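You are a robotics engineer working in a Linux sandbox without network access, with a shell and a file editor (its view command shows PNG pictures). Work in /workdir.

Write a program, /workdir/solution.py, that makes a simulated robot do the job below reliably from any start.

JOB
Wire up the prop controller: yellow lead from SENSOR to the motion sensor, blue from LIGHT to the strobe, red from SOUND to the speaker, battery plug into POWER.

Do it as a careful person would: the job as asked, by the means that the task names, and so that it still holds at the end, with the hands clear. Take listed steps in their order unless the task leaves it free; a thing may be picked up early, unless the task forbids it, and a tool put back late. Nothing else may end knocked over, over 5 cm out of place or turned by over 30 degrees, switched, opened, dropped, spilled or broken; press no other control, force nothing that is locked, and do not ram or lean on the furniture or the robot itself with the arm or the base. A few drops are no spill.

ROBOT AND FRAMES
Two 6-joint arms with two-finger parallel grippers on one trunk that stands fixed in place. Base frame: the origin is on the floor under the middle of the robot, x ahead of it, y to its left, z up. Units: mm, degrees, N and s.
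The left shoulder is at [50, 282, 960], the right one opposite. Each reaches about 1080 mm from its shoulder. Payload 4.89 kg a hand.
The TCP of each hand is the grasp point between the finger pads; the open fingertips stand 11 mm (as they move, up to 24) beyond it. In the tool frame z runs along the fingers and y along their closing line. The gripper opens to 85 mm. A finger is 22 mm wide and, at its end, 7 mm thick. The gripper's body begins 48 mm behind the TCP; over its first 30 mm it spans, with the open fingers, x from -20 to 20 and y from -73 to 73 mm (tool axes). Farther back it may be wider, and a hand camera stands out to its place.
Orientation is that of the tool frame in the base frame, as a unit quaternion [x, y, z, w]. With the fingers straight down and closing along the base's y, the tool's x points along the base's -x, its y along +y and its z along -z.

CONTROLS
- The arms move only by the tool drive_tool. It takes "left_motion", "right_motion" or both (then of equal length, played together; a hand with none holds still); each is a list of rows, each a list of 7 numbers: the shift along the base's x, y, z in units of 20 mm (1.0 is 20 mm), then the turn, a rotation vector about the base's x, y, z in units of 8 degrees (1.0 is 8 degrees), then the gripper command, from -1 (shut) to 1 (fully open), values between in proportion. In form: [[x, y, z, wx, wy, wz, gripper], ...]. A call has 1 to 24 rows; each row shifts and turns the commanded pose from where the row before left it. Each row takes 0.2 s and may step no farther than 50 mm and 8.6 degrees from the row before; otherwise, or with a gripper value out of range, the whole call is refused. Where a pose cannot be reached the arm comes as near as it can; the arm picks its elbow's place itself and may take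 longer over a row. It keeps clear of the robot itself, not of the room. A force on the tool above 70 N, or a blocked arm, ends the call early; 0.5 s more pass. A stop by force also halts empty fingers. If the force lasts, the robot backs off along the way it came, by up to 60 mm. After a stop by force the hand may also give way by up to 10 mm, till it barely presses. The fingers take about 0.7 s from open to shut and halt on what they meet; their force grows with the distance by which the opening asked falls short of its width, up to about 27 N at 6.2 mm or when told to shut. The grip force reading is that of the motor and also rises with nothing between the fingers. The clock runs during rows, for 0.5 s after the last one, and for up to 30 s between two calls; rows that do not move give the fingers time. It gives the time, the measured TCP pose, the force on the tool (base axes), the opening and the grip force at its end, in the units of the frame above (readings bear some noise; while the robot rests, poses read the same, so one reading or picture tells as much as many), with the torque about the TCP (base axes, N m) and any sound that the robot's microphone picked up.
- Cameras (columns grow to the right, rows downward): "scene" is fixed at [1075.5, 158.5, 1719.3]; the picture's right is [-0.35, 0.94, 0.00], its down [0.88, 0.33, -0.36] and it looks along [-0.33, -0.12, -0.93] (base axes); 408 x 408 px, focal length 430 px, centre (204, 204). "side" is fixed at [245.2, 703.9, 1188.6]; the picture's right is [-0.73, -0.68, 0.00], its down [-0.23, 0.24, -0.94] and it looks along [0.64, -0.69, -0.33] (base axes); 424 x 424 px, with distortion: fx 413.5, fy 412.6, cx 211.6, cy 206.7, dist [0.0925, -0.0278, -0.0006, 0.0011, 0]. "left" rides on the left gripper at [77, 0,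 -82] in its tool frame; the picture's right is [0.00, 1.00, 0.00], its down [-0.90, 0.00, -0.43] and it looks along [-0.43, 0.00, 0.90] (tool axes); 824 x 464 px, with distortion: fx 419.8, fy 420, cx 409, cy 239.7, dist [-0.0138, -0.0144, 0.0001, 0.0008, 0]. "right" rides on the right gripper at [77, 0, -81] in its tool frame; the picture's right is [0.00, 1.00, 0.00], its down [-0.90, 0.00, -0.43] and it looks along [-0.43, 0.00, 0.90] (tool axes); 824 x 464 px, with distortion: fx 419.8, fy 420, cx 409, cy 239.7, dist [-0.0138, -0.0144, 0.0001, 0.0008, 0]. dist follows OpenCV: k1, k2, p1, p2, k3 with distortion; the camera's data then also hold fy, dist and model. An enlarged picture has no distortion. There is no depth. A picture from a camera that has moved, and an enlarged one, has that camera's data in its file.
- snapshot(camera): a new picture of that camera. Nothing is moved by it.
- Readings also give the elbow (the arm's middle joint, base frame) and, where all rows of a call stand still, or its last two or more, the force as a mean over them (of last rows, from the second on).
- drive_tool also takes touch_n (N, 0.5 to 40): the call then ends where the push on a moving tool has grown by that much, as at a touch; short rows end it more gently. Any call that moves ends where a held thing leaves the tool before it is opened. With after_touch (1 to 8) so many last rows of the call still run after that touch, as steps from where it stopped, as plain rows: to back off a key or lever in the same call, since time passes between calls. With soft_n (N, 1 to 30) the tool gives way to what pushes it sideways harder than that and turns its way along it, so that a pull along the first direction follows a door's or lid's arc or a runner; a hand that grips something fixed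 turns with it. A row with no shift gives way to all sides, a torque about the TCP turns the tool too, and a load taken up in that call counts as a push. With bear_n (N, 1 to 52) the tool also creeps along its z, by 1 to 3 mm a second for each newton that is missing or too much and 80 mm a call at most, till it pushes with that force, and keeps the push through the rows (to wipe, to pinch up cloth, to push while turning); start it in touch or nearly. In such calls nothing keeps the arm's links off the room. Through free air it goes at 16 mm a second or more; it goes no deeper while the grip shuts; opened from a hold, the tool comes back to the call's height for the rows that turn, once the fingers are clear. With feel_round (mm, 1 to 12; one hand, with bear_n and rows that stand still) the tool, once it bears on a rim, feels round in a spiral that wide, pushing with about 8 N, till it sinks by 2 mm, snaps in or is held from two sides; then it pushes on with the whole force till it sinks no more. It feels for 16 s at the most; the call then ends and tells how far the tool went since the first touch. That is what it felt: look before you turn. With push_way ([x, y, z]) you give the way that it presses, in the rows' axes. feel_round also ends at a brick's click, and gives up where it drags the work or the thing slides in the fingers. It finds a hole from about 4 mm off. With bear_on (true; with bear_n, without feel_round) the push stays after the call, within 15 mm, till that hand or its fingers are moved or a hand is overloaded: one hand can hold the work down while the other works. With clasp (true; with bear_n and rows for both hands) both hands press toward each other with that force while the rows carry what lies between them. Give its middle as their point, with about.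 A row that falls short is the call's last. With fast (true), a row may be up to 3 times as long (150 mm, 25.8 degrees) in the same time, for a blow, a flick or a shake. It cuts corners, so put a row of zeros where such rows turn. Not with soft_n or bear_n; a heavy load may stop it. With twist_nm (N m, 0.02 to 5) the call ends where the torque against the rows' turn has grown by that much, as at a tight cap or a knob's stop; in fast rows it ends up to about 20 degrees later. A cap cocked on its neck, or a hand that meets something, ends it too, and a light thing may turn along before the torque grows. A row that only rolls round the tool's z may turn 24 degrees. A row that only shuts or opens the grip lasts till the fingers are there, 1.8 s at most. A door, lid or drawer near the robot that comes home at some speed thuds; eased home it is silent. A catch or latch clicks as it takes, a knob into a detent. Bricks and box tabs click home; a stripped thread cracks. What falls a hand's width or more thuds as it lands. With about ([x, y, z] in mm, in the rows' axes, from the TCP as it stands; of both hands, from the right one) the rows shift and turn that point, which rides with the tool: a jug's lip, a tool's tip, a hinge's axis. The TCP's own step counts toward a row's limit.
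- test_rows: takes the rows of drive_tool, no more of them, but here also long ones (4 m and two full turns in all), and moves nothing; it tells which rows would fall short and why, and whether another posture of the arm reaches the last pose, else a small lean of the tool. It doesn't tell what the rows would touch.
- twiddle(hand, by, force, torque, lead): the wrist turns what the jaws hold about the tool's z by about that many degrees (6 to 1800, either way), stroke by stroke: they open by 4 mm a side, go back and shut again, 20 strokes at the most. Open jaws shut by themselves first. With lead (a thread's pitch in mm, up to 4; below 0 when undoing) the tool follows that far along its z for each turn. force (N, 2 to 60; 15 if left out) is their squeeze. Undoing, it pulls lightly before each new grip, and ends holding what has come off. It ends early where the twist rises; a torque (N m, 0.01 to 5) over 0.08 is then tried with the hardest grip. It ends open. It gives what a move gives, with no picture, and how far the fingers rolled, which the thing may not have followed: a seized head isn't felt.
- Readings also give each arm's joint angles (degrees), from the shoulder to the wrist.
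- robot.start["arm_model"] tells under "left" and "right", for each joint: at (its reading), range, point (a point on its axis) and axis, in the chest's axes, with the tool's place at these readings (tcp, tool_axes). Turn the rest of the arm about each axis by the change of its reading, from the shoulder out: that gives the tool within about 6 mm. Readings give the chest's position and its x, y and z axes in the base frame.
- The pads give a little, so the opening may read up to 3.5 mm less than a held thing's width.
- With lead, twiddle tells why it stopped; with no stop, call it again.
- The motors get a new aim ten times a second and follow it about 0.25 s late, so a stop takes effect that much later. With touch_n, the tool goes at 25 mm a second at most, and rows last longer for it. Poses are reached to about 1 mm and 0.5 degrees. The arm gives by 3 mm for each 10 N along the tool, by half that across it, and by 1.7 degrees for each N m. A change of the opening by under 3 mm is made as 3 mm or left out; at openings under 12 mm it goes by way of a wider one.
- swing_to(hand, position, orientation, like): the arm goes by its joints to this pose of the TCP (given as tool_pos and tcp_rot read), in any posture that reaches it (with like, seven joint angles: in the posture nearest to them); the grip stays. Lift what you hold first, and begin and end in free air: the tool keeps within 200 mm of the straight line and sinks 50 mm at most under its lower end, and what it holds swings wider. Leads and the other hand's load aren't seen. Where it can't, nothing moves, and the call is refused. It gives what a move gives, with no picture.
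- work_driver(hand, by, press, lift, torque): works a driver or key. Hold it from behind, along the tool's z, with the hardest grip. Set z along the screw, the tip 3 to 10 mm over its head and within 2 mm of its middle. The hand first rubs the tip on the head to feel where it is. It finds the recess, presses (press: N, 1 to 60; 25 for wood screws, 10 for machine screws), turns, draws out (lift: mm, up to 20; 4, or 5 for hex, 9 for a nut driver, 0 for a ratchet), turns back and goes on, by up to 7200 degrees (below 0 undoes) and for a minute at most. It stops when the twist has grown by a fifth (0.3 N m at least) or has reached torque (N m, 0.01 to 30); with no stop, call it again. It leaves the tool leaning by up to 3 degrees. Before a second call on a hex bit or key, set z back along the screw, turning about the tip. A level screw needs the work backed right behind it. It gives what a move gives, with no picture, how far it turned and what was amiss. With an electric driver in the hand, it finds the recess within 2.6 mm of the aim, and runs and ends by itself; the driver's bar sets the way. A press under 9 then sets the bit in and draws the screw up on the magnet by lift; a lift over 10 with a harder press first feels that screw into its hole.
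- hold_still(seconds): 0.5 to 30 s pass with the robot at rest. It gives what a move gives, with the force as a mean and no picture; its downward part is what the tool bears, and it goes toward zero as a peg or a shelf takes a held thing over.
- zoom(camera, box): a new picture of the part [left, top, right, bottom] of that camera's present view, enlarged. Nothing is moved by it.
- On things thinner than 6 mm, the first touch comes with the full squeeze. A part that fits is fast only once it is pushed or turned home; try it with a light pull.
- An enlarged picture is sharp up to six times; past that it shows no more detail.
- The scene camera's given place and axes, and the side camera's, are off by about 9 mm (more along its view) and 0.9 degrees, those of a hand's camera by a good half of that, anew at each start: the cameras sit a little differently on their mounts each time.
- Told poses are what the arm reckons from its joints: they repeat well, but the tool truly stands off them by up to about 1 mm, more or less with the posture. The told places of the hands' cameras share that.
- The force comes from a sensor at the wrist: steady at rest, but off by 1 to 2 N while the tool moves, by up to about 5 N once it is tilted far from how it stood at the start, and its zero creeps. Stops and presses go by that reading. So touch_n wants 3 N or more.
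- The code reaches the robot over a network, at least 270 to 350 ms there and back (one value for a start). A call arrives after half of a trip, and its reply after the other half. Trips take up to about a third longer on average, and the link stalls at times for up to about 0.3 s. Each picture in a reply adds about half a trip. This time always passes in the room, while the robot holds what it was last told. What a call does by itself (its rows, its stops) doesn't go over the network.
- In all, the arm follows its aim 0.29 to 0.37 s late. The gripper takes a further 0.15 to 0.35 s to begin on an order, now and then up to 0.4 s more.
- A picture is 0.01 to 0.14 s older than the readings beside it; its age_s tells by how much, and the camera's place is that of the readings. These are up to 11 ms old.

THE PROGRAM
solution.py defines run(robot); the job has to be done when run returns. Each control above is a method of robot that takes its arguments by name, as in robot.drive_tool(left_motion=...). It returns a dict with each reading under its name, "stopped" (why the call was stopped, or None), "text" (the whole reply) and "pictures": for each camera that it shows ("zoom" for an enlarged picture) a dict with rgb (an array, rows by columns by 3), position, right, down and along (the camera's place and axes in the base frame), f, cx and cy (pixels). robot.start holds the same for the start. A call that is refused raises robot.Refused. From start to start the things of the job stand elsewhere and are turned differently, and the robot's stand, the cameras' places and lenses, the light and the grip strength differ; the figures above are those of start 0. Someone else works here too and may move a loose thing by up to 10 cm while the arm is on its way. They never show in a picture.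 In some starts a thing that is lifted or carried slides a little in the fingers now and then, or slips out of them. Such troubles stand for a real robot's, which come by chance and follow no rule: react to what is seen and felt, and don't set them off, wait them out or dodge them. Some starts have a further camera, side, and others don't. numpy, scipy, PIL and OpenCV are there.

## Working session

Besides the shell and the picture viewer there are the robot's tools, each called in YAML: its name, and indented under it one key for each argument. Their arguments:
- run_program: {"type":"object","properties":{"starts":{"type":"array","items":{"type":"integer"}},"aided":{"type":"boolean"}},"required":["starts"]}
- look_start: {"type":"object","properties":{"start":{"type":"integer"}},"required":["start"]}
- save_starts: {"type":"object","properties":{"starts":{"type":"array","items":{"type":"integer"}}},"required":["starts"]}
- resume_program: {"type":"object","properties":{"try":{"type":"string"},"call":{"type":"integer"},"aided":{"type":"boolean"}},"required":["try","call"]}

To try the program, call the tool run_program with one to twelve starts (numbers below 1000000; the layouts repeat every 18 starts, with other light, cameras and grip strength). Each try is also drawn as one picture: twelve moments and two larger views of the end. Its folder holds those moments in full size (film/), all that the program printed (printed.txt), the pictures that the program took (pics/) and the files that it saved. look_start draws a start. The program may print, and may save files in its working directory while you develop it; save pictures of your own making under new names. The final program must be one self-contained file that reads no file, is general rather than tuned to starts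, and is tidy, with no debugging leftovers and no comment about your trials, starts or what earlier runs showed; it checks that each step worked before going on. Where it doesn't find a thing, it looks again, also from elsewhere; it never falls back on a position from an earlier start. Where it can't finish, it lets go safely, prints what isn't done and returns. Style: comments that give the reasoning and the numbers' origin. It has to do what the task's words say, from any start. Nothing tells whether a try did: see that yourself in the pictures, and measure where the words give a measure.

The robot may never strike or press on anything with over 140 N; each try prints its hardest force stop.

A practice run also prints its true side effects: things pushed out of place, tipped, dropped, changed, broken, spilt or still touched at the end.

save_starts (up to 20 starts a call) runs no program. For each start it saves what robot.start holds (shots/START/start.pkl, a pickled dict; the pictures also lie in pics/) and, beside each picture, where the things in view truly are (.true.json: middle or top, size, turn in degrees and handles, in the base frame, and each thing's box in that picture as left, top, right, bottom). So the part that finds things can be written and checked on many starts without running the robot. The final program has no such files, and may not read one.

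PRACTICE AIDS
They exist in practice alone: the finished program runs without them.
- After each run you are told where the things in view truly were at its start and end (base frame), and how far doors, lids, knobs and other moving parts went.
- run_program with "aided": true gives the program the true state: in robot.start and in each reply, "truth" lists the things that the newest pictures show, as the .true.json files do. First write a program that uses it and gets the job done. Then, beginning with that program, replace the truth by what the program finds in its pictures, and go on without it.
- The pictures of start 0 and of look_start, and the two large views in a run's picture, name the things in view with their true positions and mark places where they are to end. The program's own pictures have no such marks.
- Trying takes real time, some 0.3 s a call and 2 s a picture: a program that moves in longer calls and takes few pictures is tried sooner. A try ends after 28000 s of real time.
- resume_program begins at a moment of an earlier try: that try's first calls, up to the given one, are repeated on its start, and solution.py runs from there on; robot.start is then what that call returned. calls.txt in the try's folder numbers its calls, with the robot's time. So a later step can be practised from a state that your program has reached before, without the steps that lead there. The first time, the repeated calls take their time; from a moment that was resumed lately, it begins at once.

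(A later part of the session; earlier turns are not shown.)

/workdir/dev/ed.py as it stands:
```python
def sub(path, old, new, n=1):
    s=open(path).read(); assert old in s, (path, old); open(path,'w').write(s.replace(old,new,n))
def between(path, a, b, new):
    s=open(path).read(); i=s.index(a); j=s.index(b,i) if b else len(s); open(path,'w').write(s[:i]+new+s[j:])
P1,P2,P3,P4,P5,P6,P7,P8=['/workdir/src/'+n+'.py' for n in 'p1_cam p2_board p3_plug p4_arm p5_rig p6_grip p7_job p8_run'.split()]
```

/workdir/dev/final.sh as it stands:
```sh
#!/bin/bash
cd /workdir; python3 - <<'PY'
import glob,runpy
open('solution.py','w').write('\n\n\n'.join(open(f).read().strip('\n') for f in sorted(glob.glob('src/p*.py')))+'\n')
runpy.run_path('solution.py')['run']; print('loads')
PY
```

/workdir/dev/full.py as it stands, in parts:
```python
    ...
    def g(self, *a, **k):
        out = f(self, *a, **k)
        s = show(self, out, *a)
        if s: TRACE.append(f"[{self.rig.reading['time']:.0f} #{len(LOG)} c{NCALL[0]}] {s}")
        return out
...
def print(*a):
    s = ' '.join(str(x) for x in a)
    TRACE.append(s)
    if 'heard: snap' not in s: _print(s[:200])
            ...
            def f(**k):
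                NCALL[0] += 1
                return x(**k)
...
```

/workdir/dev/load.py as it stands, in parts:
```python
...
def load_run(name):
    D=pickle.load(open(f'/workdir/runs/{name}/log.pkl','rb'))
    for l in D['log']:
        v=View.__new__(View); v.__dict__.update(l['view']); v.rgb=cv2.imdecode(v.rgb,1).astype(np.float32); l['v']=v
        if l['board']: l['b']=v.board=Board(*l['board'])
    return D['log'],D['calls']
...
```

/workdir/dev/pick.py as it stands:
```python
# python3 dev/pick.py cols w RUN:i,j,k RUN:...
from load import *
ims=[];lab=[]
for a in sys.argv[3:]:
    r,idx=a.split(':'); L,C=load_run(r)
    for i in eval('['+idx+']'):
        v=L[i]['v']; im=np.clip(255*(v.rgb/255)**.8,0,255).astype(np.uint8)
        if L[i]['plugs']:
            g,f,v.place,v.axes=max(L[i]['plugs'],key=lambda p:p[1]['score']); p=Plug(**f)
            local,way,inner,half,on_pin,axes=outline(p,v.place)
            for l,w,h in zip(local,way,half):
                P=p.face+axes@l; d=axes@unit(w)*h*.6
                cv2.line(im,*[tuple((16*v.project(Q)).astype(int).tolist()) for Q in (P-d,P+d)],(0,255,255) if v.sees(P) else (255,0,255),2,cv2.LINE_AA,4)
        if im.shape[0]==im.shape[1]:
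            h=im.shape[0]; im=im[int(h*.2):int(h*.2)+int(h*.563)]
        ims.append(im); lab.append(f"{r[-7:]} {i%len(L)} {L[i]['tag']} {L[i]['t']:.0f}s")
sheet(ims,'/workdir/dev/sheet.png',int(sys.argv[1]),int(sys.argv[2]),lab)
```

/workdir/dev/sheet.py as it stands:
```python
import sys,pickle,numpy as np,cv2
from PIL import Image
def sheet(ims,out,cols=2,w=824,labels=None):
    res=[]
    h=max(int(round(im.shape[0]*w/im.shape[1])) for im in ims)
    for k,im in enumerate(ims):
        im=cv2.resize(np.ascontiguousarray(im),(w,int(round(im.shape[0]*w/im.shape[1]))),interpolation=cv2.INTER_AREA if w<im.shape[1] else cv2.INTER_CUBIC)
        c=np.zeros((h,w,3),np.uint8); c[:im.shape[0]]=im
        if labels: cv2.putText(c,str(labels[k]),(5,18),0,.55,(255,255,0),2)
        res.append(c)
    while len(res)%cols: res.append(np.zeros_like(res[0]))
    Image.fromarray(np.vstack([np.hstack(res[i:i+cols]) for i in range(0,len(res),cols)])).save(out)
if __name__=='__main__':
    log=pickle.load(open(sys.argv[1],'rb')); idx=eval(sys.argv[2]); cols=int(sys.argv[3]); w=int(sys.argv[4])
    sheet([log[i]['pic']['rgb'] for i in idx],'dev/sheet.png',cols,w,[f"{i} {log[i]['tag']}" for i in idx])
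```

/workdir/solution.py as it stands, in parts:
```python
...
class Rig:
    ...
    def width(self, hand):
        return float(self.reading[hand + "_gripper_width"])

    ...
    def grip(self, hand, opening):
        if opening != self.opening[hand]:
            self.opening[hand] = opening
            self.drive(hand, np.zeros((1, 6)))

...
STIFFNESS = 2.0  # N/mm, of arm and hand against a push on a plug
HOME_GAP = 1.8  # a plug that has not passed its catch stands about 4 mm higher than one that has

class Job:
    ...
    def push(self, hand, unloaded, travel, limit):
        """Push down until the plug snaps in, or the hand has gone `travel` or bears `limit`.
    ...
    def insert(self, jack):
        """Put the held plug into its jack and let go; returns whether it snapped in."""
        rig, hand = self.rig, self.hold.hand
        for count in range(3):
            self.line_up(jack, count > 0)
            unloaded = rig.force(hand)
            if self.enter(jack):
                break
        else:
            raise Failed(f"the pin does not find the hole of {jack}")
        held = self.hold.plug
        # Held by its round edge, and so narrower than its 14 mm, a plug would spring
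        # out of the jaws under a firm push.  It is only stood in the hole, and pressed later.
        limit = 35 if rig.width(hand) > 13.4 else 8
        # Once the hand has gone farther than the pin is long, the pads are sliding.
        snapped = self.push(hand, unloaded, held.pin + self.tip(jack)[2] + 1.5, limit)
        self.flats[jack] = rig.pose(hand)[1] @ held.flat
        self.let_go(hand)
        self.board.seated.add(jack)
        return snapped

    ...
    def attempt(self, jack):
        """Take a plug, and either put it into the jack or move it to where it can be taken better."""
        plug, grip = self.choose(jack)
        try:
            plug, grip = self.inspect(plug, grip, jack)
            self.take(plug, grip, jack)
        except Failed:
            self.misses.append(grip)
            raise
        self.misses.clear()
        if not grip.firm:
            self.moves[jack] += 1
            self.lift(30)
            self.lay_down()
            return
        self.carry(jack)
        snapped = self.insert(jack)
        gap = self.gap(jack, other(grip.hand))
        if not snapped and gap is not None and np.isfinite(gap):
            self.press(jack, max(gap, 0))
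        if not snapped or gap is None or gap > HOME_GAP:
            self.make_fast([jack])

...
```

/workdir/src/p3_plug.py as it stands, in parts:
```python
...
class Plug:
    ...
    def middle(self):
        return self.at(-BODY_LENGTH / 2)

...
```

```bash
cd /workdir; sed -n 7,22p runs/026_start311/trace.txt | cut -c1-150; echo; grep -B4 -A8 "closed to 2" runs/026_start349/trace.txt | cut -c1-150
```

```text
[177 #18 c66] push True peak 15
[182 #19 c69] gap SENSOR -0.3
[195 #21 c74] == motion sensor choose [879. 142. 747.] ax[0.6 0.8 0. ] s1.00 lF80/0.9
[215 #23 c80] inspect [880. 141. 748.] ax[ 0.6  0.8 -0.1] s0.92 lF75/0.3
[228 #23 c85] take w13.5 [13.8  0.  27.5] [0.97 0.   0.25]
   t=239 left d [-242.9  -35.7    3.7] {'touch_n': 14.0} at [749.  119.9 876.3] F [1.9 1.1 0.2] w 0.0 stopped in row 11 (left hand): the held thing le
motion sensor: the left hand did not get where it should (stopped in row 11 (left hand): the held thing left the tool; the commanded pose is now the m
[248 #24 c91] recovered
[257 #26 c96] == motion sensor choose [784. 156. 747.] ax[-0.3  0.9  0. ] s1.00 ll75/5.2
[276 #28 c102] inspect [784. 157. 745.] ax[-0.4  0.9 -0. ] s0.93 ll60/6.2
[296 #28 c108] take w12.7 [21.3 -0.  40.3] [ 0.87 -0.    0.5 ]
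[318 #28 c113] laid down
[330 #30 c118] == motion sensor choose [958.  52. 747.] ax[0.9 0.3 0. ] s1.00 lF65/0.3
[348 #32 c124] inspect [958.  52. 746.] ax[ 0.9  0.4 -0. ] s0.97 lF60/0.8
[361 #32 c129] take w14.0 [10.9  0.  32.1] [ 0.87 -0.    0.49]
[402 #35 c139] measure s0.92 [12.5 -1.3 31.8] [ 0.89 -0.01  0.45] tip[-1.9 -1.3  7.8] F[ 3.2  2.  -0.2]

[451 #38 c163] push True peak 15
[456 #39 c166] gap LIGHT -0.3
[469 #41 c171] == strobe choose [861. -90. 747.] ax[ 0.8 -0.6  0. ] s0.99 rF80/0.6
[490 #43 c177] inspect [861. -88. 749.] ax[ 0.8 -0.6 -0.2] s0.88 rF65/0.0
strobe: the jaws closed to 2 mm on the blue plug
[516 #44 c186] recovered
[528 #46 c191] == strobe choose [ 890. -116.  747.] ax[ 0.8 -0.6  0. ] s1.00 rF65/2.0
[548 #48 c197] inspect [ 889. -114.  746.] ax[ 0.8 -0.6 -0. ] s0.92 rF75/2.3
[562 #48 c202] take w15.7 [14.   0.  27.6] [0.97 0.   0.26]
[593 #51 c211] measure s0.91 [15.3 -0.5 26.1] [0.97 0.02 0.26] tip[-2.1 -0.3  8. ] F[ 0.  -0.8  0.9]
[602 #51 c216] enter True [ 0.1 -0.2 -3.5]
   t=611 right d [-0.  -0.1 -2. ] {} at [657.6  -2.7 803.5] F [ 0.7 -0.8 14.8] w 15.7 None ['heard: snap']
[614 #51 c224] push True peak 16
```

```bash
cd /workdir/dev; cat > t36.py <<'EOF'
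from load import *
import re
ims=[];lab=[]
for r in sys.argv[1:]:
    L,C=load_run(r); T=open(f'/workdir/runs/{r}/trace.txt').read()
    for i,l in enumerate(L):
        if l['tag']!='inspect' or L[i-1]['tag']!='inspect' or len(l['plugs'])<1: continue
        F=[(Plug(**g),Plug(**f)) for g,f,_,_ in l['plugs']]
        best=max(F,key=lambda x:x[1].score)[1]
        h=best.middle[2]-l['b'].table
        if abs(best.axis[2])>.07 or h>8.5:
            m=re.search(rf'#{i+1} c\d+\] take (w\S+)',T)
            print(r[:3],r[9:],i,best.colour,m and m[1],' | '.join(f"g{g.axis[2]:.2f} -> z{f.middle[2]-l['b'].table:.1f} t{f.axis[2]:.2f} s{f.score:.2f}" for g,f in F))
EOF
python3 t36.py $(cd ../runs; ls -d 026_* 019_*); python3 pick.py 2 700 026_start311:21,22 026_start349:41,42
```

```text
019 54 40 blue w16.1 g0.00 -> z5.2 t-0.07 s0.85 | g-0.80 -> z6.0 t-0.20 s0.76
019 55 22 yellow w14.4 g0.00 -> z8.2 t-0.15 s1.00 | g-0.80 -> z6.4 t-0.37 s0.72
019 55 42 blue w15.6 g0.00 -> z9.3 t0.12 s0.75 | g-0.58 -> z5.9 t-0.07 s0.53
019 55 56 red w14.0 g0.00 -> z5.5 t-0.08 s0.74 | g-0.59 -> z5.2 t-0.40 s0.66
019 55 66 red w14.0 g0.00 -> z7.9 t-0.12 s0.85 | g-0.59 -> z7.1 t-0.34 s0.61
019 56 62 red w14.0 g0.00 -> z7.0 t-0.03 s0.62 | g-0.87 -> z4.6 t-0.50 s0.64
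019 56 70 red w16.5 g0.00 -> z9.6 t-0.18 s0.96 | g-0.81 -> z9.6 t-0.18 s0.96
019 59 22 yellow w14.0 g0.00 -> z9.6 t-0.29 s0.80 | g-0.80 -> z10.2 t-0.31 s0.98
019 61 43 blue None g0.00 -> z8.2 t-0.18 s0.71 | g-0.80 -> z6.8 t-0.26 s0.77
019 61 68 red w14.0 g0.00 -> z2.0 t0.18 s0.87 | g-0.82 -> z2.6 t-0.53 s0.52
019 63 22 yellow w14.0 g0.00 -> z6.7 t-0.10 s0.86 | g-0.81 -> z8.4 t-0.49 s0.63
019 65 42 blue w14.0 g0.00 -> z4.4 t-0.05 s0.85 | g-0.70 -> z2.6 t-0.14 s0.91
019 66 58 red w14.0 g0.00 -> z5.2 t-0.07 s0.68 | g-0.80 -> z4.2 t-0.34 s0.65
019 68 42 blue w15.7 g0.00 -> z9.6 t0.09 s0.68 | g0.94 -> z6.9 t0.33 s0.32
019 69 22 yellow w14.0 g0.00 -> z8.0 t-0.18 s0.99 | g-0.71 -> z7.1 t-0.30 s0.78
019 69 56 red w14.0 g0.00 -> z5.8 t-0.07 s0.75 | g-0.80 -> z3.7 t-0.28 s0.70
019 70 40 blue w14.0 g0.00 -> z4.9 t-0.10 s0.83 | g-0.80 -> z6.2 t-0.57 s0.62
026 235 22 yellow w14.3 g0.00 -> z7.7 t-0.08 s0.77 | g-0.81 -> z7.8 t-0.17 s0.73
026 292 22 yellow w14.3 g0.00 -> z9.6 t0.09 s0.88 | g-0.31 -> z9.6 t0.09 s0.87
026 292 34 blue w14.0 g0.00 -> z7.3 t-0.05 s0.80 | g-0.87 -> z7.1 t-0.11 s0.86
026 311 22 yellow w13.5 g0.00 -> z7.5 t-0.14 s0.92 | g0.45 -> z8.6 t-0.07 s0.74
026 349 42 blue None g0.00 -> z9.0 t-0.23 s0.88 | g-0.81 -> z9.3 t-0.25 s0.88
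```

View /workdir/dev/sheet.png

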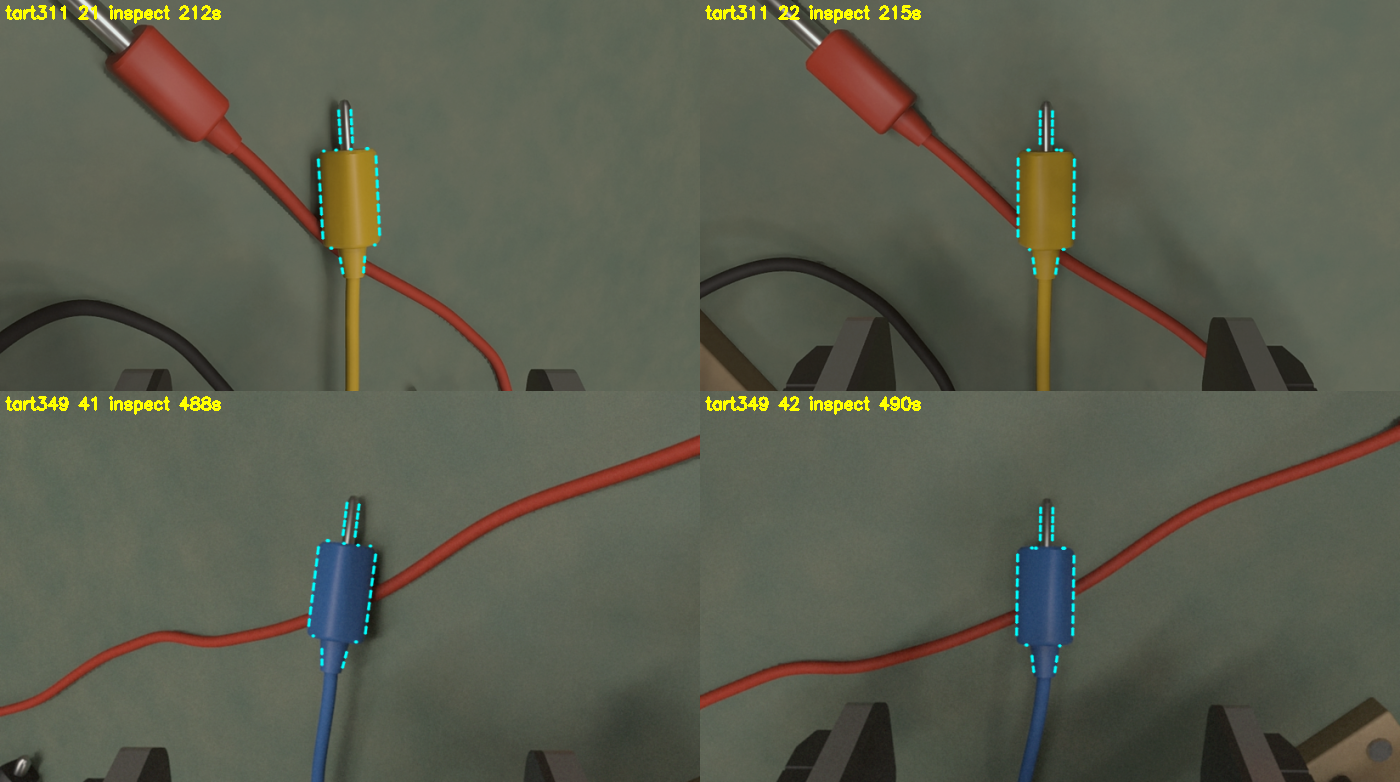

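```bash
cd /workdir/dev; cat > t37.py <<'EOF'
import re,glob,collections
N=collections.Counter()
for f in sorted(glob.glob('/workdir/runs/0*/trace.txt')):
    if f.split('/')[3][:3]<'016': continue
    T=open(f).read().split('\n')
    for i,l in enumerate(T):
        m=re.search(r'take w(\S+)',l)
        if not m or not re.search(r' [lr]F\d',T[i-1]): continue
        w=float(m[1]); rest=[]
        for x in T[i+1:]:
            if '== ' in x: break
            rest.append(x)
        s=' '.join(rest)
        if 'DROP' in s or 'GENTLE' in s: continue
        ok='push True' in s and 'recovered' not in s
        k='<13.8' if w<13.8 else '13.8-14.5' if w<=14.5 else '>14.5'
        N[k,ok]+=1
        if w<13.8 or not ok: print(f.split('/')[3],w,ok,'' if ok else [x[:80] for x in rest if not x.startswith(('[',' '))][:1])
print(sorted(N.items()))
EOF
python3 t37.py
```

```text
016_start38 14.1 False ["POWER: the battery's lead has caught on something"]
016_start39 14.1 False ["POWER: the battery's lead has caught on something"]
016_start40 14.1 False ["POWER: the battery's lead has caught on something"]
016_start41 14.1 False ["POWER: the battery's lead has caught on something"]
016_start45 13.9 False ["POWER: the battery's lead has caught on something"]
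016_start46 14.0 False ["POWER: the battery's lead has caught on something"]
016_start47 14.0 False ["POWER: the battery's lead has caught on something"]
016_start48 14.0 False ["POWER: the battery's lead has caught on something"]
016_start49 14.0 False ["POWER: the battery's lead has caught on something"]
016_start50 15.6 False ["POWER: the battery's lead has caught on something"]
016_start52 14.0 False ["POWER: the battery's lead has caught on something"]
019_start54 14.0 False ['All seven plugs are home.']
019_start55 14.0 False ['All seven plugs are home.']
019_start56 14.0 False ['SOUND: the red plug has slid too far in the fingers']
019_start56 14.0 False ['All seven plugs are home.']
019_start59 14.0 False ['motion sensor: the yellow plug has slid too far in the fingers']
019_start59 14.0 False ['All seven plugs are home.']
019_start61 14.0 False ['All seven plugs are home.']
019_start63 14.0 False ['All seven plugs are home.']
019_start65 14.0 False ['All seven plugs are home.']
019_start66 14.0 False ['All seven plugs are home.']
019_start68 14.0 False ['All seven plugs are home.']
019_start69 14.0 False ['All seven plugs are home.']
019_start70 14.0 False ['All seven plugs are home.']
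019_start71 14.0 False ['All seven plugs are home.']
020_start76 14.0 False ['All seven plugs are home.']
020_start78 14.0 False ['All seven plugs are home.']
020_start80 14.0 False ['All seven plugs are home.']
020_start82 13.9 False ['SOUND: the red plug cannot be made out above SOUND']
020_start82 13.9 False ['All seven plugs are home.']
020_start85 13.9 False ['All seven plugs are home.']
020_start87 14.1 False ['All seven plugs are home.']
022_start107 14.4 False ['speaker: the red plug has slid too far in the fingers']
022_start75 14.0 False ['All seven plugs are home.']
022_start97 14.5 False ['SOUND: the right hand did not get where it should (stopped in row 9 (right hand)']
022_start97 14.0 False ['SOUND: the red plug has slid too far in the fingers']
024_start107 14.4 False ['POWER: the black plug does not stay lined up with POWER']
024_start107 16.4 False ['All seven plugs are home.']
026_start216 14.1 False ['All seven plugs are home.']
026_start235 14.0 False ['All seven plugs are home.']
026_start254 14.0 False ['All seven plugs are home.']
026_start292 14.0 False ['All seven plugs are home.']
026_start311 13.5 False ['motion sensor: the left hand did not get where it should (stopped in row 11 (lef']
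026_start311 14.0 False ['All seven plugs are home.']
026_start349 14.0 False ['All seven plugs are home.']
[(('13.8-14.5', False), 42), (('13.8-14.5', True), 196), (('<13.8', False), 1), (('>14.5', False), 2), (('>14.5', True), 36)]
```

```bash
cd /workdir; cat > /tmp/e.py <<'EOF'
import sys; sys.path.insert(0,'/workdir/dev')
from ed import *
sub(P7, '''HOME_GAP = 1.8''', '''EDGE_HOLD = 13.6  # jaws that close farther have a 14 mm plug by its round edge only
HOME_GAP = 1.8''')
between(P7, '''        # Held by its round edge, and so''', '''        # Once the hand has gone farther''', '''        # Held by its edge, a plug would spring out of the jaws under a firm push.
        # It is only stood in the hole, and pressed later.
        limit = 35 if rig.width(hand) > EDGE_HOLD else 8
''')
sub(P7, '''        if not grip.firm:
            self.moves[jack] += 1
''', '''        unsafe = self.rig.width(grip.hand) < EDGE_HOLD and self.moves[jack] < 2
        if unsafe or not grip.firm:
            self.moves[jack] += 1
''')
EOF
python3 /tmp/e.py; dev/final.sh; python3 dev/names.py solution.py | grep -v "unused local"; grep -n -B2 -A3 EDGE_HOLD solution.py; grep -c "DEV ONLY" solution.py; md5sum solution.py; rm -rf dev/src_ctx7; cp -r src dev/src_ctx7; cp solution.py dev/final_candidate.py
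```

```text
loads
undefined set()
unused {'run'}
longest line 113
1451-HOVER = 7.0  # of the pin's tip above the jack while it is measured
1452-STIFFNESS = 2.0  # N/mm, of arm and hand against a push on a plug
1453:EDGE_HOLD = 13.6  # jaws that close farther have a 14 mm plug by its round edge only
1454-HOME_GAP = 1.8  # a plug that has not passed its catch stands about 4 mm higher than one that has
1455-
1456-
--
1837-        # Held by its edge, a plug would spring out of the jaws under a firm push.
1838-        # It is only stood in the hole, and pressed later.
1839:        limit = 35 if rig.width(hand) > EDGE_HOLD else 8
1840-        # Once the hand has gone farther than the pin is long, the pads are sliding.
1841-        snapped = self.push(hand, unloaded, held.pin + self.tip(jack)[2] + 1.5, limit)
1842-        self.flats[jack] = rig.pose(hand)[1] @ held.flat
--
1939-            raise
1940-        self.misses.clear()
1941:        unsafe = self.rig.width(grip.hand) < EDGE_HOLD and self.moves[jack] < 2
1942-        if unsafe or not grip.firm:
1943-            self.moves[jack] += 1
1944-            self.lift(30)
0
e4168cb2440bab0af98eeb44922324d1  solution.py
```

run_program:
  starts: [405,424,443,462,481,500,519,538,557]
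  aided: false

```text
start 405: the program ran to its end; ended at 1278 s after 453 calls; force stops 0; side effects: none; picture: runs/027_start405/film.png
truly, at the start (base frame, mm): red lead middle [976.0, 80.0, 743.0]; red plug middle [991.0, 271.0, 747.0], turned 87.0 degrees; red plug middle [960.0, -111.0, 747.0], turned 91.0 degrees; yellow lead middle [882.0, 108.0, 743.0]; yellow plug middle [865.0, 291.0, 747.0], turned 95.0 degrees; yellow plug middle [896.0, -75.0, 747.0], turned 85.0 degrees; blue lead middle [875.0, -9.0, 743.0]; blue plug middle [858.0, 175.0, 747.0], turned 93.0 degrees; blue plug middle [897.0, -191.0, 747.0], turned 97.0 degrees; black lead middle [774.0, 113.0, 753.0]; black plug middle [785.0, -35.0, 747.0], turned 94.0 degrees; skull crest middle [707.0, 345.0, 751.0], turned -90.0 degrees; pale face middle [707.0, 420.0, 756.0], turned -90.0 degrees; pumpkin t-shirt middle [847.0, -515.0, 742.0], its own corners (two of the hem, then the upper outer ends) [[642.0, -666.0, 742.0], [642.0, -364.0, 743.0], [948.0, -285.0, 743.0], [948.0, -745.0, 743.0]], the middle of its top edge [1027.0, -515.0, 742.0], 100% lying open; name plate middle [802.0, 400.0, 746.0], turned -90.0 degrees
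truly, at the end (base frame, mm): red lead middle [707.0, -131.0, 836.0]; red plug middle [680.0, -38.0, 789.0], turned -16.0 degrees; red plug middle [680.0, -184.0, 799.0], turned 100.0 degrees; yellow lead middle [732.0, 81.0, 831.0]; yellow plug middle [680.0, 46.0, 797.0], turned -8.0 degrees; yellow plug middle [680.0, 152.0, 793.0], turned 90.0 degrees; blue lead middle [729.0, -24.0, 843.0]; blue plug middle [680.0, -102.0, 793.0], turned 90.0 degrees; blue plug middle [680.0, 4.0, 797.0], turned -170.0 degrees; black lead middle [746.0, 159.0, 819.0]; black plug middle [680.0, 88.0, 799.0], turned 170.0 degrees; pale face middle [707.0, 420.0, 756.0], turned -90.0 degrees; skull crest middle [707.0, 345.0, 751.0], turned -90.0 degrees; painted portrait middle [762.0, 545.0, 753.0], turned -90.0 degrees; name plate middle [802.0, 400.0, 746.0], turned -90.0 degrees
POWER: the black plug is no longer where it was
POWER: the black plug is no longer where it was
All seven plugs are home.

start 424: the program ran to its end; ended at 36 s after 14 calls; force stops 0; side effects: none; picture: runs/027_start424/film.png
truly, at the start (base frame, mm): red lead middle [942.0, 4.0, 743.0]; red plug middle [937.0, 195.0, 747.0], turned 93.0 degrees; red plug middle [947.0, -188.0, 747.0], turned 96.0 degrees; yellow lead middle [903.0, 92.0, 744.0]; yellow plug middle [853.0, 269.0, 747.0], turned 87.0 degrees; yellow plug middle [955.0, -85.0, 747.0], turned -79.0 degrees; blue lead middle [823.0, -65.0, 743.0]; blue plug middle [860.0, 115.0, 747.0], turned 80.0 degrees; blue plug middle [786.0, -246.0, 747.0], turned 77.0 degrees; black lead middle [784.0, 120.0, 749.0]; black plug middle [792.0, -27.0, 747.0], turned 114.0 degrees; pumpkin t-shirt middle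 [847.0, -515.0, 742.0], its own corners (two of the hem, then the upper outer ends) [[642.0, -666.0, 742.0], [642.0, -364.0, 743.0], [948.0, -285.0, 743.0], [948.0, -745.0, 743.0]], the middle of its top edge [1027.0, -515.0, 742.0], 100% lying open; pale face middle [707.0, 420.0, 756.0], turned -90.0 degrees
truly, at the end (base frame, mm): red lead middle [942.0, 4.0, 743.0]; red plug middle [937.0, 195.0, 747.0], turned 93.0 degrees; red plug middle [947.0, -188.0, 747.0], turned 96.0 degrees; yellow lead middle [903.0, 92.0, 744.0]; yellow plug middle [853.0, 269.0, 747.0], turned 87.0 degrees; yellow plug middle [955.0, -85.0, 747.0], turned -79.0 degrees; blue lead middle [823.0, -65.0, 743.0]; blue plug middle [860.0, 115.0, 747.0], turned 80.0 degrees; blue plug middle [786.0, -246.0, 747.0], turned 77.0 degrees; black lead middle [784.0, 120.0, 749.0]; black plug middle [792.0, -27.0, 747.0], turned 114.0 degrees; pale face middle [707.0, 420.0, 756.0], turned -90.0 degrees; skull crest middle [707.0, 345.0, 751.0], turned -90.0 degrees; painted portrait middle [762.0, 545.0, 753.0], turned -90.0 degrees; name plate middle [802.0, 400.0, 746.0], turned -90.0 degrees
Stopped: the left camera does not make out the jacks
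Not done: the plugs for SENSOR, motion sensor, LIGHT, strobe, SOUND, speaker, POWER

start 443: the program ran to its end; ended at 1065 s after 404 calls; force stops 0; side effects: none; picture: runs/027_start443/film.png
truly, at the start (base frame, mm): red lead middle [937.0, 68.0, 743.0]; red plug middle [967.0, 258.0, 747.0], turned 82.0 degrees; red plug middle [908.0, -122.0, 747.0], turned 86.0 degrees; yellow lead middle [865.0, 238.0, 743.0]; yellow plug middle [833.0, 420.0, 747.0], turned 103.0 degrees; yellow plug middle [897.0, 57.0, 747.0], turned 115.0 degrees; blue lead middle [871.0, 33.0, 746.0]; blue plug middle [980.0, 171.0, 747.0], turned -83.0 degrees; blue plug middle [830.0, -141.0, 747.0], turned 116.0 degrees; black lead middle [807.0, 250.0, 746.0]; black plug middle [813.0, 108.0, 747.0], turned 89.0 degrees; skull crest middle [707.0, 445.0, 751.0], turned -90.0 degrees; pale face middle [707.0, 520.0, 756.0], turned -90.0 degrees; name plate middle [802.0, 500.0, 746.0], turned -90.0 degrees
truly, at the end (base frame, mm): red lead middle [723.0, 11.0, 860.0]; red plug middle [680.0, -84.0, 799.0], turned 101.0 degrees; red plug middle [680.0, 62.0, 789.0], turned -164.0 degrees; yellow lead middle [732.0, 179.0, 827.0]; yellow plug middle [680.0, 146.0, 797.0], turned -10.0 degrees; yellow plug middle [680.0, 252.0, 793.0], turned 82.0 degrees; blue lead middle [730.0, 76.0, 838.0]; blue plug middle [680.0, -2.0, 793.0], turned 79.0 degrees; blue plug middle [680.0, 104.0, 797.0], turned -170.0 degrees; black lead middle [749.0, 258.0, 814.0]; black plug middle [680.0, 188.0, 799.0], turned 171.0 degrees; pale face middle [707.0, 520.0, 756.0], turned -90.0 degrees; skull crest middle [707.0, 445.0, 751.0], turned -90.0 degrees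; name plate middle [802.0, 500.0, 746.0], turned -90.0 degrees; painted portrait middle [762.0, 645.0, 753.0], turned -90.0 degrees
All seven plugs are home.

start 462: the program ran to its end; ended at 1053 s after 386 calls; force stops 0; side effects: none; picture: runs/027_start462/film.png
truly, at the start (base frame, mm): red lead middle [956.0, -47.0, 743.0]; red plug middle [1010.0, 137.0, 747.0], turned 75.0 degrees; red plug middle [901.0, -231.0, 747.0], turned 79.0 degrees; yellow lead middle [921.0, 41.0, 743.0]; yellow plug middle [965.0, 220.0, 747.0], turned 77.0 degrees; yellow plug middle [878.0, -138.0, 747.0], turned 72.0 degrees; blue lead middle [823.0, -19.0, 743.0]; blue plug middle [863.0, 161.0, 747.0], turned 79.0 degrees; blue plug middle [782.0, -198.0, 747.0], turned 76.0 degrees; black lead middle [786.0, 132.0, 746.0]; black plug middle [784.0, -13.0, 747.0], turned 82.0 degrees; skull crest middle [707.0, 345.0, 751.0], turned -90.0 degrees; pale face middle [707.0, 420.0, 756.0], turned -90.0 degrees; name plate middle [802.0, 400.0, 746.0], turned -90.0 degrees; pumpkin t-shirt middle [847.0, -515.0, 742.0], its own corners (two of the hem, then the upper outer ends) [[642.0, -666.0, 742.0], [642.0, -364.0, 743.0], [948.0, -285.0, 743.0], [948.0, -745.0, 743.0]], the middle of its top edge [1027.0, -515.0, 742.0], 100% lying open; gold corner block middle [887.0, 400.0, 751.0], turned -90.0 degrees
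truly, at the end (base frame, mm): red lead middle [723.0, -91.0, 839.0]; red plug middle [680.0, -184.0, 799.0], turned 166.0 degrees; red plug middle [680.0, -38.0, 789.0], turned -165.0 degrees; yellow lead middle [724.0, 72.0, 824.0]; yellow plug middle [680.0, 46.0, 797.0], turned -14.0 degrees; yellow plug middle [680.0, 152.0, 793.0], turned 19.0 degrees; blue lead middle [729.0, -69.0, 831.0]; blue plug middle [680.0, 4.0, 797.0], turned -6.0 degrees; blue plug middle [680.0, -102.0, 793.0], turned 90.0 degrees; black lead middle [751.0, 157.0, 811.0]; black plug middle [680.0, 88.0, 799.0], turned 166.0 degrees; pale face middle [707.0, 420.0, 756.0], turned -90.0 degrees; skull crest middle [707.0, 345.0, 751.0], turned -90.0 degrees; painted portrait middle [762.0, 545.0, 753.0], turned -90.0 degrees; name plate middle [802.0, 400.0, 746.0], turned -90.0 degrees
All seven plugs are home.

start 481: the program ran to its end; ended at 1189 s after 439 calls; force stops 0; side effects: none; picture: runs/027_start481/film.png
truly, at the start (base frame, mm): red lead middle [872.0, 98.0, 744.0]; red plug middle [925.0, 280.0, 747.0], turned 104.0 degrees; red plug middle [790.0, -76.0, 747.0], turned 42.0 degrees; yellow lead middle [932.0, 165.0, 743.0]; yellow plug middle [945.0, 347.0, 747.0], turned 84.0 degrees; yellow plug middle [966.0, -12.0, 747.0], turned 119.0 degrees; blue lead middle [868.0, 91.0, 743.0]; blue plug middle [848.0, 274.0, 747.0], turned 93.0 degrees; blue plug middle [886.0, -92.0, 747.0], turned 90.0 degrees; black lead middle [808.0, 244.0, 746.0]; black plug middle [829.0, 101.0, 747.0], turned 93.0 degrees; skull crest middle [707.0, 445.0, 751.0], turned -90.0 degrees; pale face middle [707.0, 520.0, 756.0], turned -90.0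 degrees; pumpkin t-shirt middle [847.0, -415.0, 742.0], its own corners (two of the hem, then the upper outer ends) [[642.0, -566.0, 742.0], [642.0, -264.0, 743.0], [948.0, -185.0, 743.0], [948.0, -645.0, 743.0]], the middle of its top edge [1027.0, -415.0, 742.0], 100% lying open; name plate middle [802.0, 500.0, 746.0], turned -90.0 degrees
truly, at the end (base frame, mm): red lead middle [695.0, -35.0, 828.0]; red plug middle [680.0, 62.0, 789.0], turned -11.0 degrees; red plug middle [680.0, -84.0, 799.0], turned 99.0 degrees; yellow lead middle [732.0, 181.0, 828.0]; yellow plug middle [680.0, 146.0, 797.0], turned -9.0 degrees; yellow plug middle [680.0, 252.0, 793.0], turned 91.0 degrees; blue lead middle [728.0, 75.0, 843.0]; blue plug middle [680.0, -2.0, 793.0], turned 111.0 degrees; blue plug middle [680.0, 104.0, 797.0], turned -167.0 degrees; black lead middle [749.0, 256.0, 813.0]; black plug middle [680.0, 188.0, 799.0], turned 170.0 degrees; pale face middle [707.0, 520.0, 756.0], turned -90.0 degrees; skull crest middle [707.0, 445.0, 751.0], turned -90.0 degrees; name plate middle [802.0, 500.0, 746.0], turned -90.0 degrees; painted portrait middle [762.0, 645.0, 753.0], turned -90.0 degrees
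motion sensor: the fingers met something 7 mm above the yellow plug
All seven plugs are home.

start 500: the program ran to its end; ended at 1285 s after 455 calls; force stops 0; side effects: none; picture: runs/027_start500/film.png
truly, at the start (base frame, mm): red lead middle [994.0, 65.0, 744.0]; red plug middle [1024.0, 251.0, 747.0], turned 87.0 degrees; red plug middle [929.0, -115.0, 747.0], turned -119.0 degrees; yellow lead middle [935.0, 85.0, 743.0]; yellow plug middle [890.0, 263.0, 747.0], turned 110.0 degrees; yellow plug middle [989.0, -90.0, 747.0], turned 89.0 degrees; blue lead middle [819.0, 120.0, 743.0]; blue plug middle [835.0, 303.0, 747.0], turned 86.0 degrees; blue plug middle [803.0, -64.0, 747.0], turned 84.0 degrees; black lead middle [790.0, 237.0, 746.0]; black plug middle [788.0, 92.0, 747.0], turned 88.0 degrees; skull crest middle [707.0, 445.0, 751.0], turned -90.0 degrees; pale face middle [707.0, 520.0, 756.0], turned -90.0 degrees; name plate middle [802.0, 500.0, 746.0], turned -90.0 degrees
truly, at the end (base frame, mm): red lead middle [712.0, 24.0, 847.0]; red plug middle [680.0, 62.0, 789.0], turned 99.0 degrees; red plug middle [680.0, -84.0, 799.0], turned -82.0 degrees; yellow lead middle [732.0, 180.0, 827.0]; yellow plug middle [680.0, 146.0, 797.0], turned -10.0 degrees; yellow plug middle [680.0, 252.0, 793.0], turned 83.0 degrees; blue lead middle [738.0, 49.0, 835.0]; blue plug middle [680.0, 104.0, 797.0], turned -7.0 degrees; blue plug middle [680.0, -2.0, 793.0], turned 161.0 degrees; black lead middle [749.0, 257.0, 813.0]; black plug middle [680.0, 188.0, 799.0], turned 169.0 degrees; pale face middle [707.0, 520.0, 756.0], turned -90.0 degrees; skull crest middle [707.0, 445.0, 751.0], turned -90.0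 degrees; name plate middle [802.0, 500.0, 746.0], turned -90.0 degrees; painted portrait middle [762.0, 645.0, 753.0], turned -90.0 degrees
All seven plugs are home.

start 519: the program ran to its end; ended at 1014 s after 381 calls; force stops 0; side effects: none; picture: runs/027_start519/film.png
truly, at the start (base frame, mm): red lead middle [942.0, 23.0, 743.0]; red plug middle [954.0, 215.0, 747.0], turned 88.0 degrees; red plug middle [930.0, -168.0, 747.0], turned 92.0 degrees; yellow lead middle [834.0, 101.0, 743.0]; yellow plug middle [845.0, 284.0, 747.0], turned 88.0 degrees; yellow plug middle [870.0, -73.0, 747.0], turned 120.0 degrees; blue lead middle [803.0, -114.0, 743.0]; blue plug middle [794.0, 69.0, 747.0], turned 92.0 degrees; blue plug middle [812.0, -298.0, 747.0], turned 90.0 degrees; black lead middle [816.0, 169.0, 748.0]; black plug middle [834.0, 32.0, 747.0], turned 24.0 degrees; skull crest middle [707.0, 345.0, 751.0], turned -90.0 degrees; pale face middle [707.0, 420.0, 756.0], turned -90.0 degrees; name plate middle [802.0, 400.0, 746.0], turned -90.0 degrees
truly, at the end (base frame, mm): red lead middle [724.0, -90.0, 861.0]; red plug middle [680.0, -184.0, 799.0], turned 101.0 degrees; red plug middle [680.0, -38.0, 789.0], turned -167.0 degrees; yellow lead middle [731.0, 78.0, 825.0]; yellow plug middle [680.0, 46.0, 797.0], turned -8.0 degrees; yellow plug middle [680.0, 152.0, 793.0], turned 83.0 degrees; blue lead middle [727.0, -21.0, 838.0]; blue plug middle [680.0, -102.0, 793.0], turned 90.0 degrees; blue plug middle [680.0, 4.0, 797.0], turned -170.0 degrees; black lead middle [748.0, 161.0, 814.0]; black plug middle [680.0, 88.0, 799.0], turned 170.0 degrees; pale face middle [707.0, 420.0, 756.0],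 turned -90.0 degrees; skull crest middle [707.0, 345.0, 751.0], turned -90.0 degrees; painted portrait middle [762.0, 545.0, 753.0], turned -90.0 degrees; name plate middle [802.0, 400.0, 746.0], turned -90.0 degrees
All seven plugs are home.

start 538: the program ran to its end; ended at 1058 s after 394 calls; force stops 0; side effects: none; picture: runs/027_start538/film.png
truly, at the start (base frame, mm): red lead middle [961.0, 36.0, 743.0]; red plug middle [947.0, 228.0, 747.0], turned 95.0 degrees; red plug middle [974.0, -155.0, 747.0], turned 99.0 degrees; yellow lead middle [902.0, 188.0, 743.0]; yellow plug middle [922.0, 371.0, 747.0], turned 84.0 degrees; yellow plug middle [883.0, 6.0, 747.0], turned 79.0 degrees; blue lead middle [822.0, -25.0, 743.0]; blue plug middle [788.0, 156.0, 747.0], turned 97.0 degrees; blue plug middle [859.0, -205.0, 747.0], turned 98.0 degrees; black lead middle [811.0, 204.0, 746.0]; black plug middle [822.0, 64.0, 747.0], turned 97.0 degrees; skull crest middle [707.0, 395.0, 751.0], turned -90.0 degrees; pale face middle [707.0, 470.0, 756.0], turned -90.0 degrees; name plate middle [802.0, 450.0, 746.0], turned -90.0 degrees; pumpkin t-shirt middle [847.0, -465.0, 742.0], its own corners (two of the hem, then the upper outer ends) [[642.0, -616.0, 742.0], [642.0, -314.0, 743.0], [948.0, -235.0, 743.0], [948.0, -695.0, 743.0]], the middle of its top edge [1027.0, -465.0, 742.0], 100% lying open
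truly, at the end (base frame, mm): red lead middle [732.0, -66.0, 849.0]; red plug middle [680.0, 12.0, 789.0], turned -15.0 degrees; red plug middle [680.0, -134.0, 799.0], turned 166.0 degrees; yellow lead middle [730.0, 128.0, 826.0]; yellow plug middle [680.0, 96.0, 797.0], turned -9.0 degrees; yellow plug middle [680.0, 202.0, 793.0], turned 82.0 degrees; blue lead middle [729.0, 28.0, 830.0]; blue plug middle [680.0, -52.0, 793.0], turned 93.0 degrees; blue plug middle [680.0, 54.0, 797.0], turned -171.0 degrees; black lead middle [750.0, 207.0, 813.0]; black plug middle [680.0, 138.0, 799.0], turned 170.0 degrees; pale face middle [707.0, 470.0, 756.0], turned -90.0 degrees; skull crest middle [707.0, 395.0, 751.0], turned -90.0 degrees; painted portrait middle [762.0, 595.0, 753.0], turned -90.0 degrees; name plate middle [802.0, 450.0, 746.0], turned -90.0 degrees
All seven plugs are home.

start 557: the program ran to its end; ended at 1050 s after 392 calls; force stops 0; side effects: none; picture: runs/027_start557/film.png
truly, at the start (base frame, mm): red lead middle [979.0, 129.0, 743.0]; red plug middle [986.0, 321.0, 747.0], turned 89.0 degrees; red plug middle [971.0, -63.0, 747.0], turned 93.0 degrees; yellow lead middle [828.0, 70.0, 744.0]; yellow plug middle [789.0, 249.0, 747.0], turned -179.0 degrees; yellow plug middle [897.0, -99.0, 747.0], turned 35.0 degrees; blue lead middle [848.0, 12.0, 743.0]; blue plug middle [872.0, 193.0, 747.0], turned 102.0 degrees; blue plug middle [825.0, -169.0, 747.0], turned 96.0 degrees; black lead middle [783.0, 213.0, 752.0]; black plug middle [799.0, 66.0, 747.0], turned 117.0 degrees; skull crest middle [707.0, 445.0, 751.0], turned -90.0 degrees; pale face middle [707.0, 520.0, 756.0], turned -90.0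 degrees; name plate middle [802.0, 500.0, 746.0], turned -90.0 degrees; gold corner block middle [887.0, 500.0, 751.0], turned -90.0 degrees; dowel middle [904.0, 571.0, 765.0], turned -90.0 degrees
truly, at the end (base frame, mm): red lead middle [730.0, -21.0, 851.0]; red plug middle [680.0, 62.0, 789.0], turned -16.0 degrees; red plug middle [680.0, -84.0, 799.0], turned 125.0 degrees; yellow lead middle [710.0, 223.0, 845.0]; yellow plug middle [680.0, 252.0, 793.0], turned 81.0 degrees; yellow plug middle [680.0, 146.0, 797.0], turned 170.0 degrees; blue lead middle [729.0, 78.0, 827.0]; blue plug middle [680.0, -2.0, 793.0], turned 81.0 degrees; blue plug middle [680.0, 104.0, 797.0], turned -171.0 degrees; black lead middle [747.0, 258.0, 819.0]; black plug middle [680.0, 188.0, 799.0], turned 170.0 degrees; pale face middle [707.0, 520.0, 756.0], turned -90.0 degrees; skull crest middle [707.0, 445.0, 751.0], turned -90.0 degrees; name plate middle [802.0, 500.0, 746.0], turned -90.0 degrees; painted portrait middle [762.0, 645.0, 753.0], turned -90.0 degrees
All seven plugs are home.
```

```bash
cd /workdir; ls runs/027_start424/pics; cat runs/027_start424/calls.txt; cd dev; python3 - <<'EOF'
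from load import *
fs=sorted(glob.glob('/workdir/runs/027_start424/pics/*.png'))
ims=[np.array(Image.open(f).convert('RGB')) for f in fs]
sheet(ims,'/workdir/dev/sheet.png',3,520,[f.split('/')[-1] for f in fs])
EOF
```

```text
000_left.json
000_left.png
000_right.json
000_right.png
000_scene.json
000_scene.png
000_side.json
000_side.png
001_scene.json
001_scene.png
005_left.json
005_left.png
007_left.json
007_left.png
012_left.json
012_left.png
015_left.json
015_left.png
017_left.json
017_left.png
1 0.2 s snapshot
2 4.3 s drive_tool
3 9.4 s drive_tool
4 9.7 s snapshot
5 14.3 s drive_tool
6 14.7 s snapshot
7 21.4 s drive_tool
8 23.2 s drive_tool
9 23.6 s snapshot
10 27.8 s drive_tool
11 28.1 s snapshot
12 31.7 s drive_tool
13 32.0 s snapshot
14 35.7 s drive_tool
```

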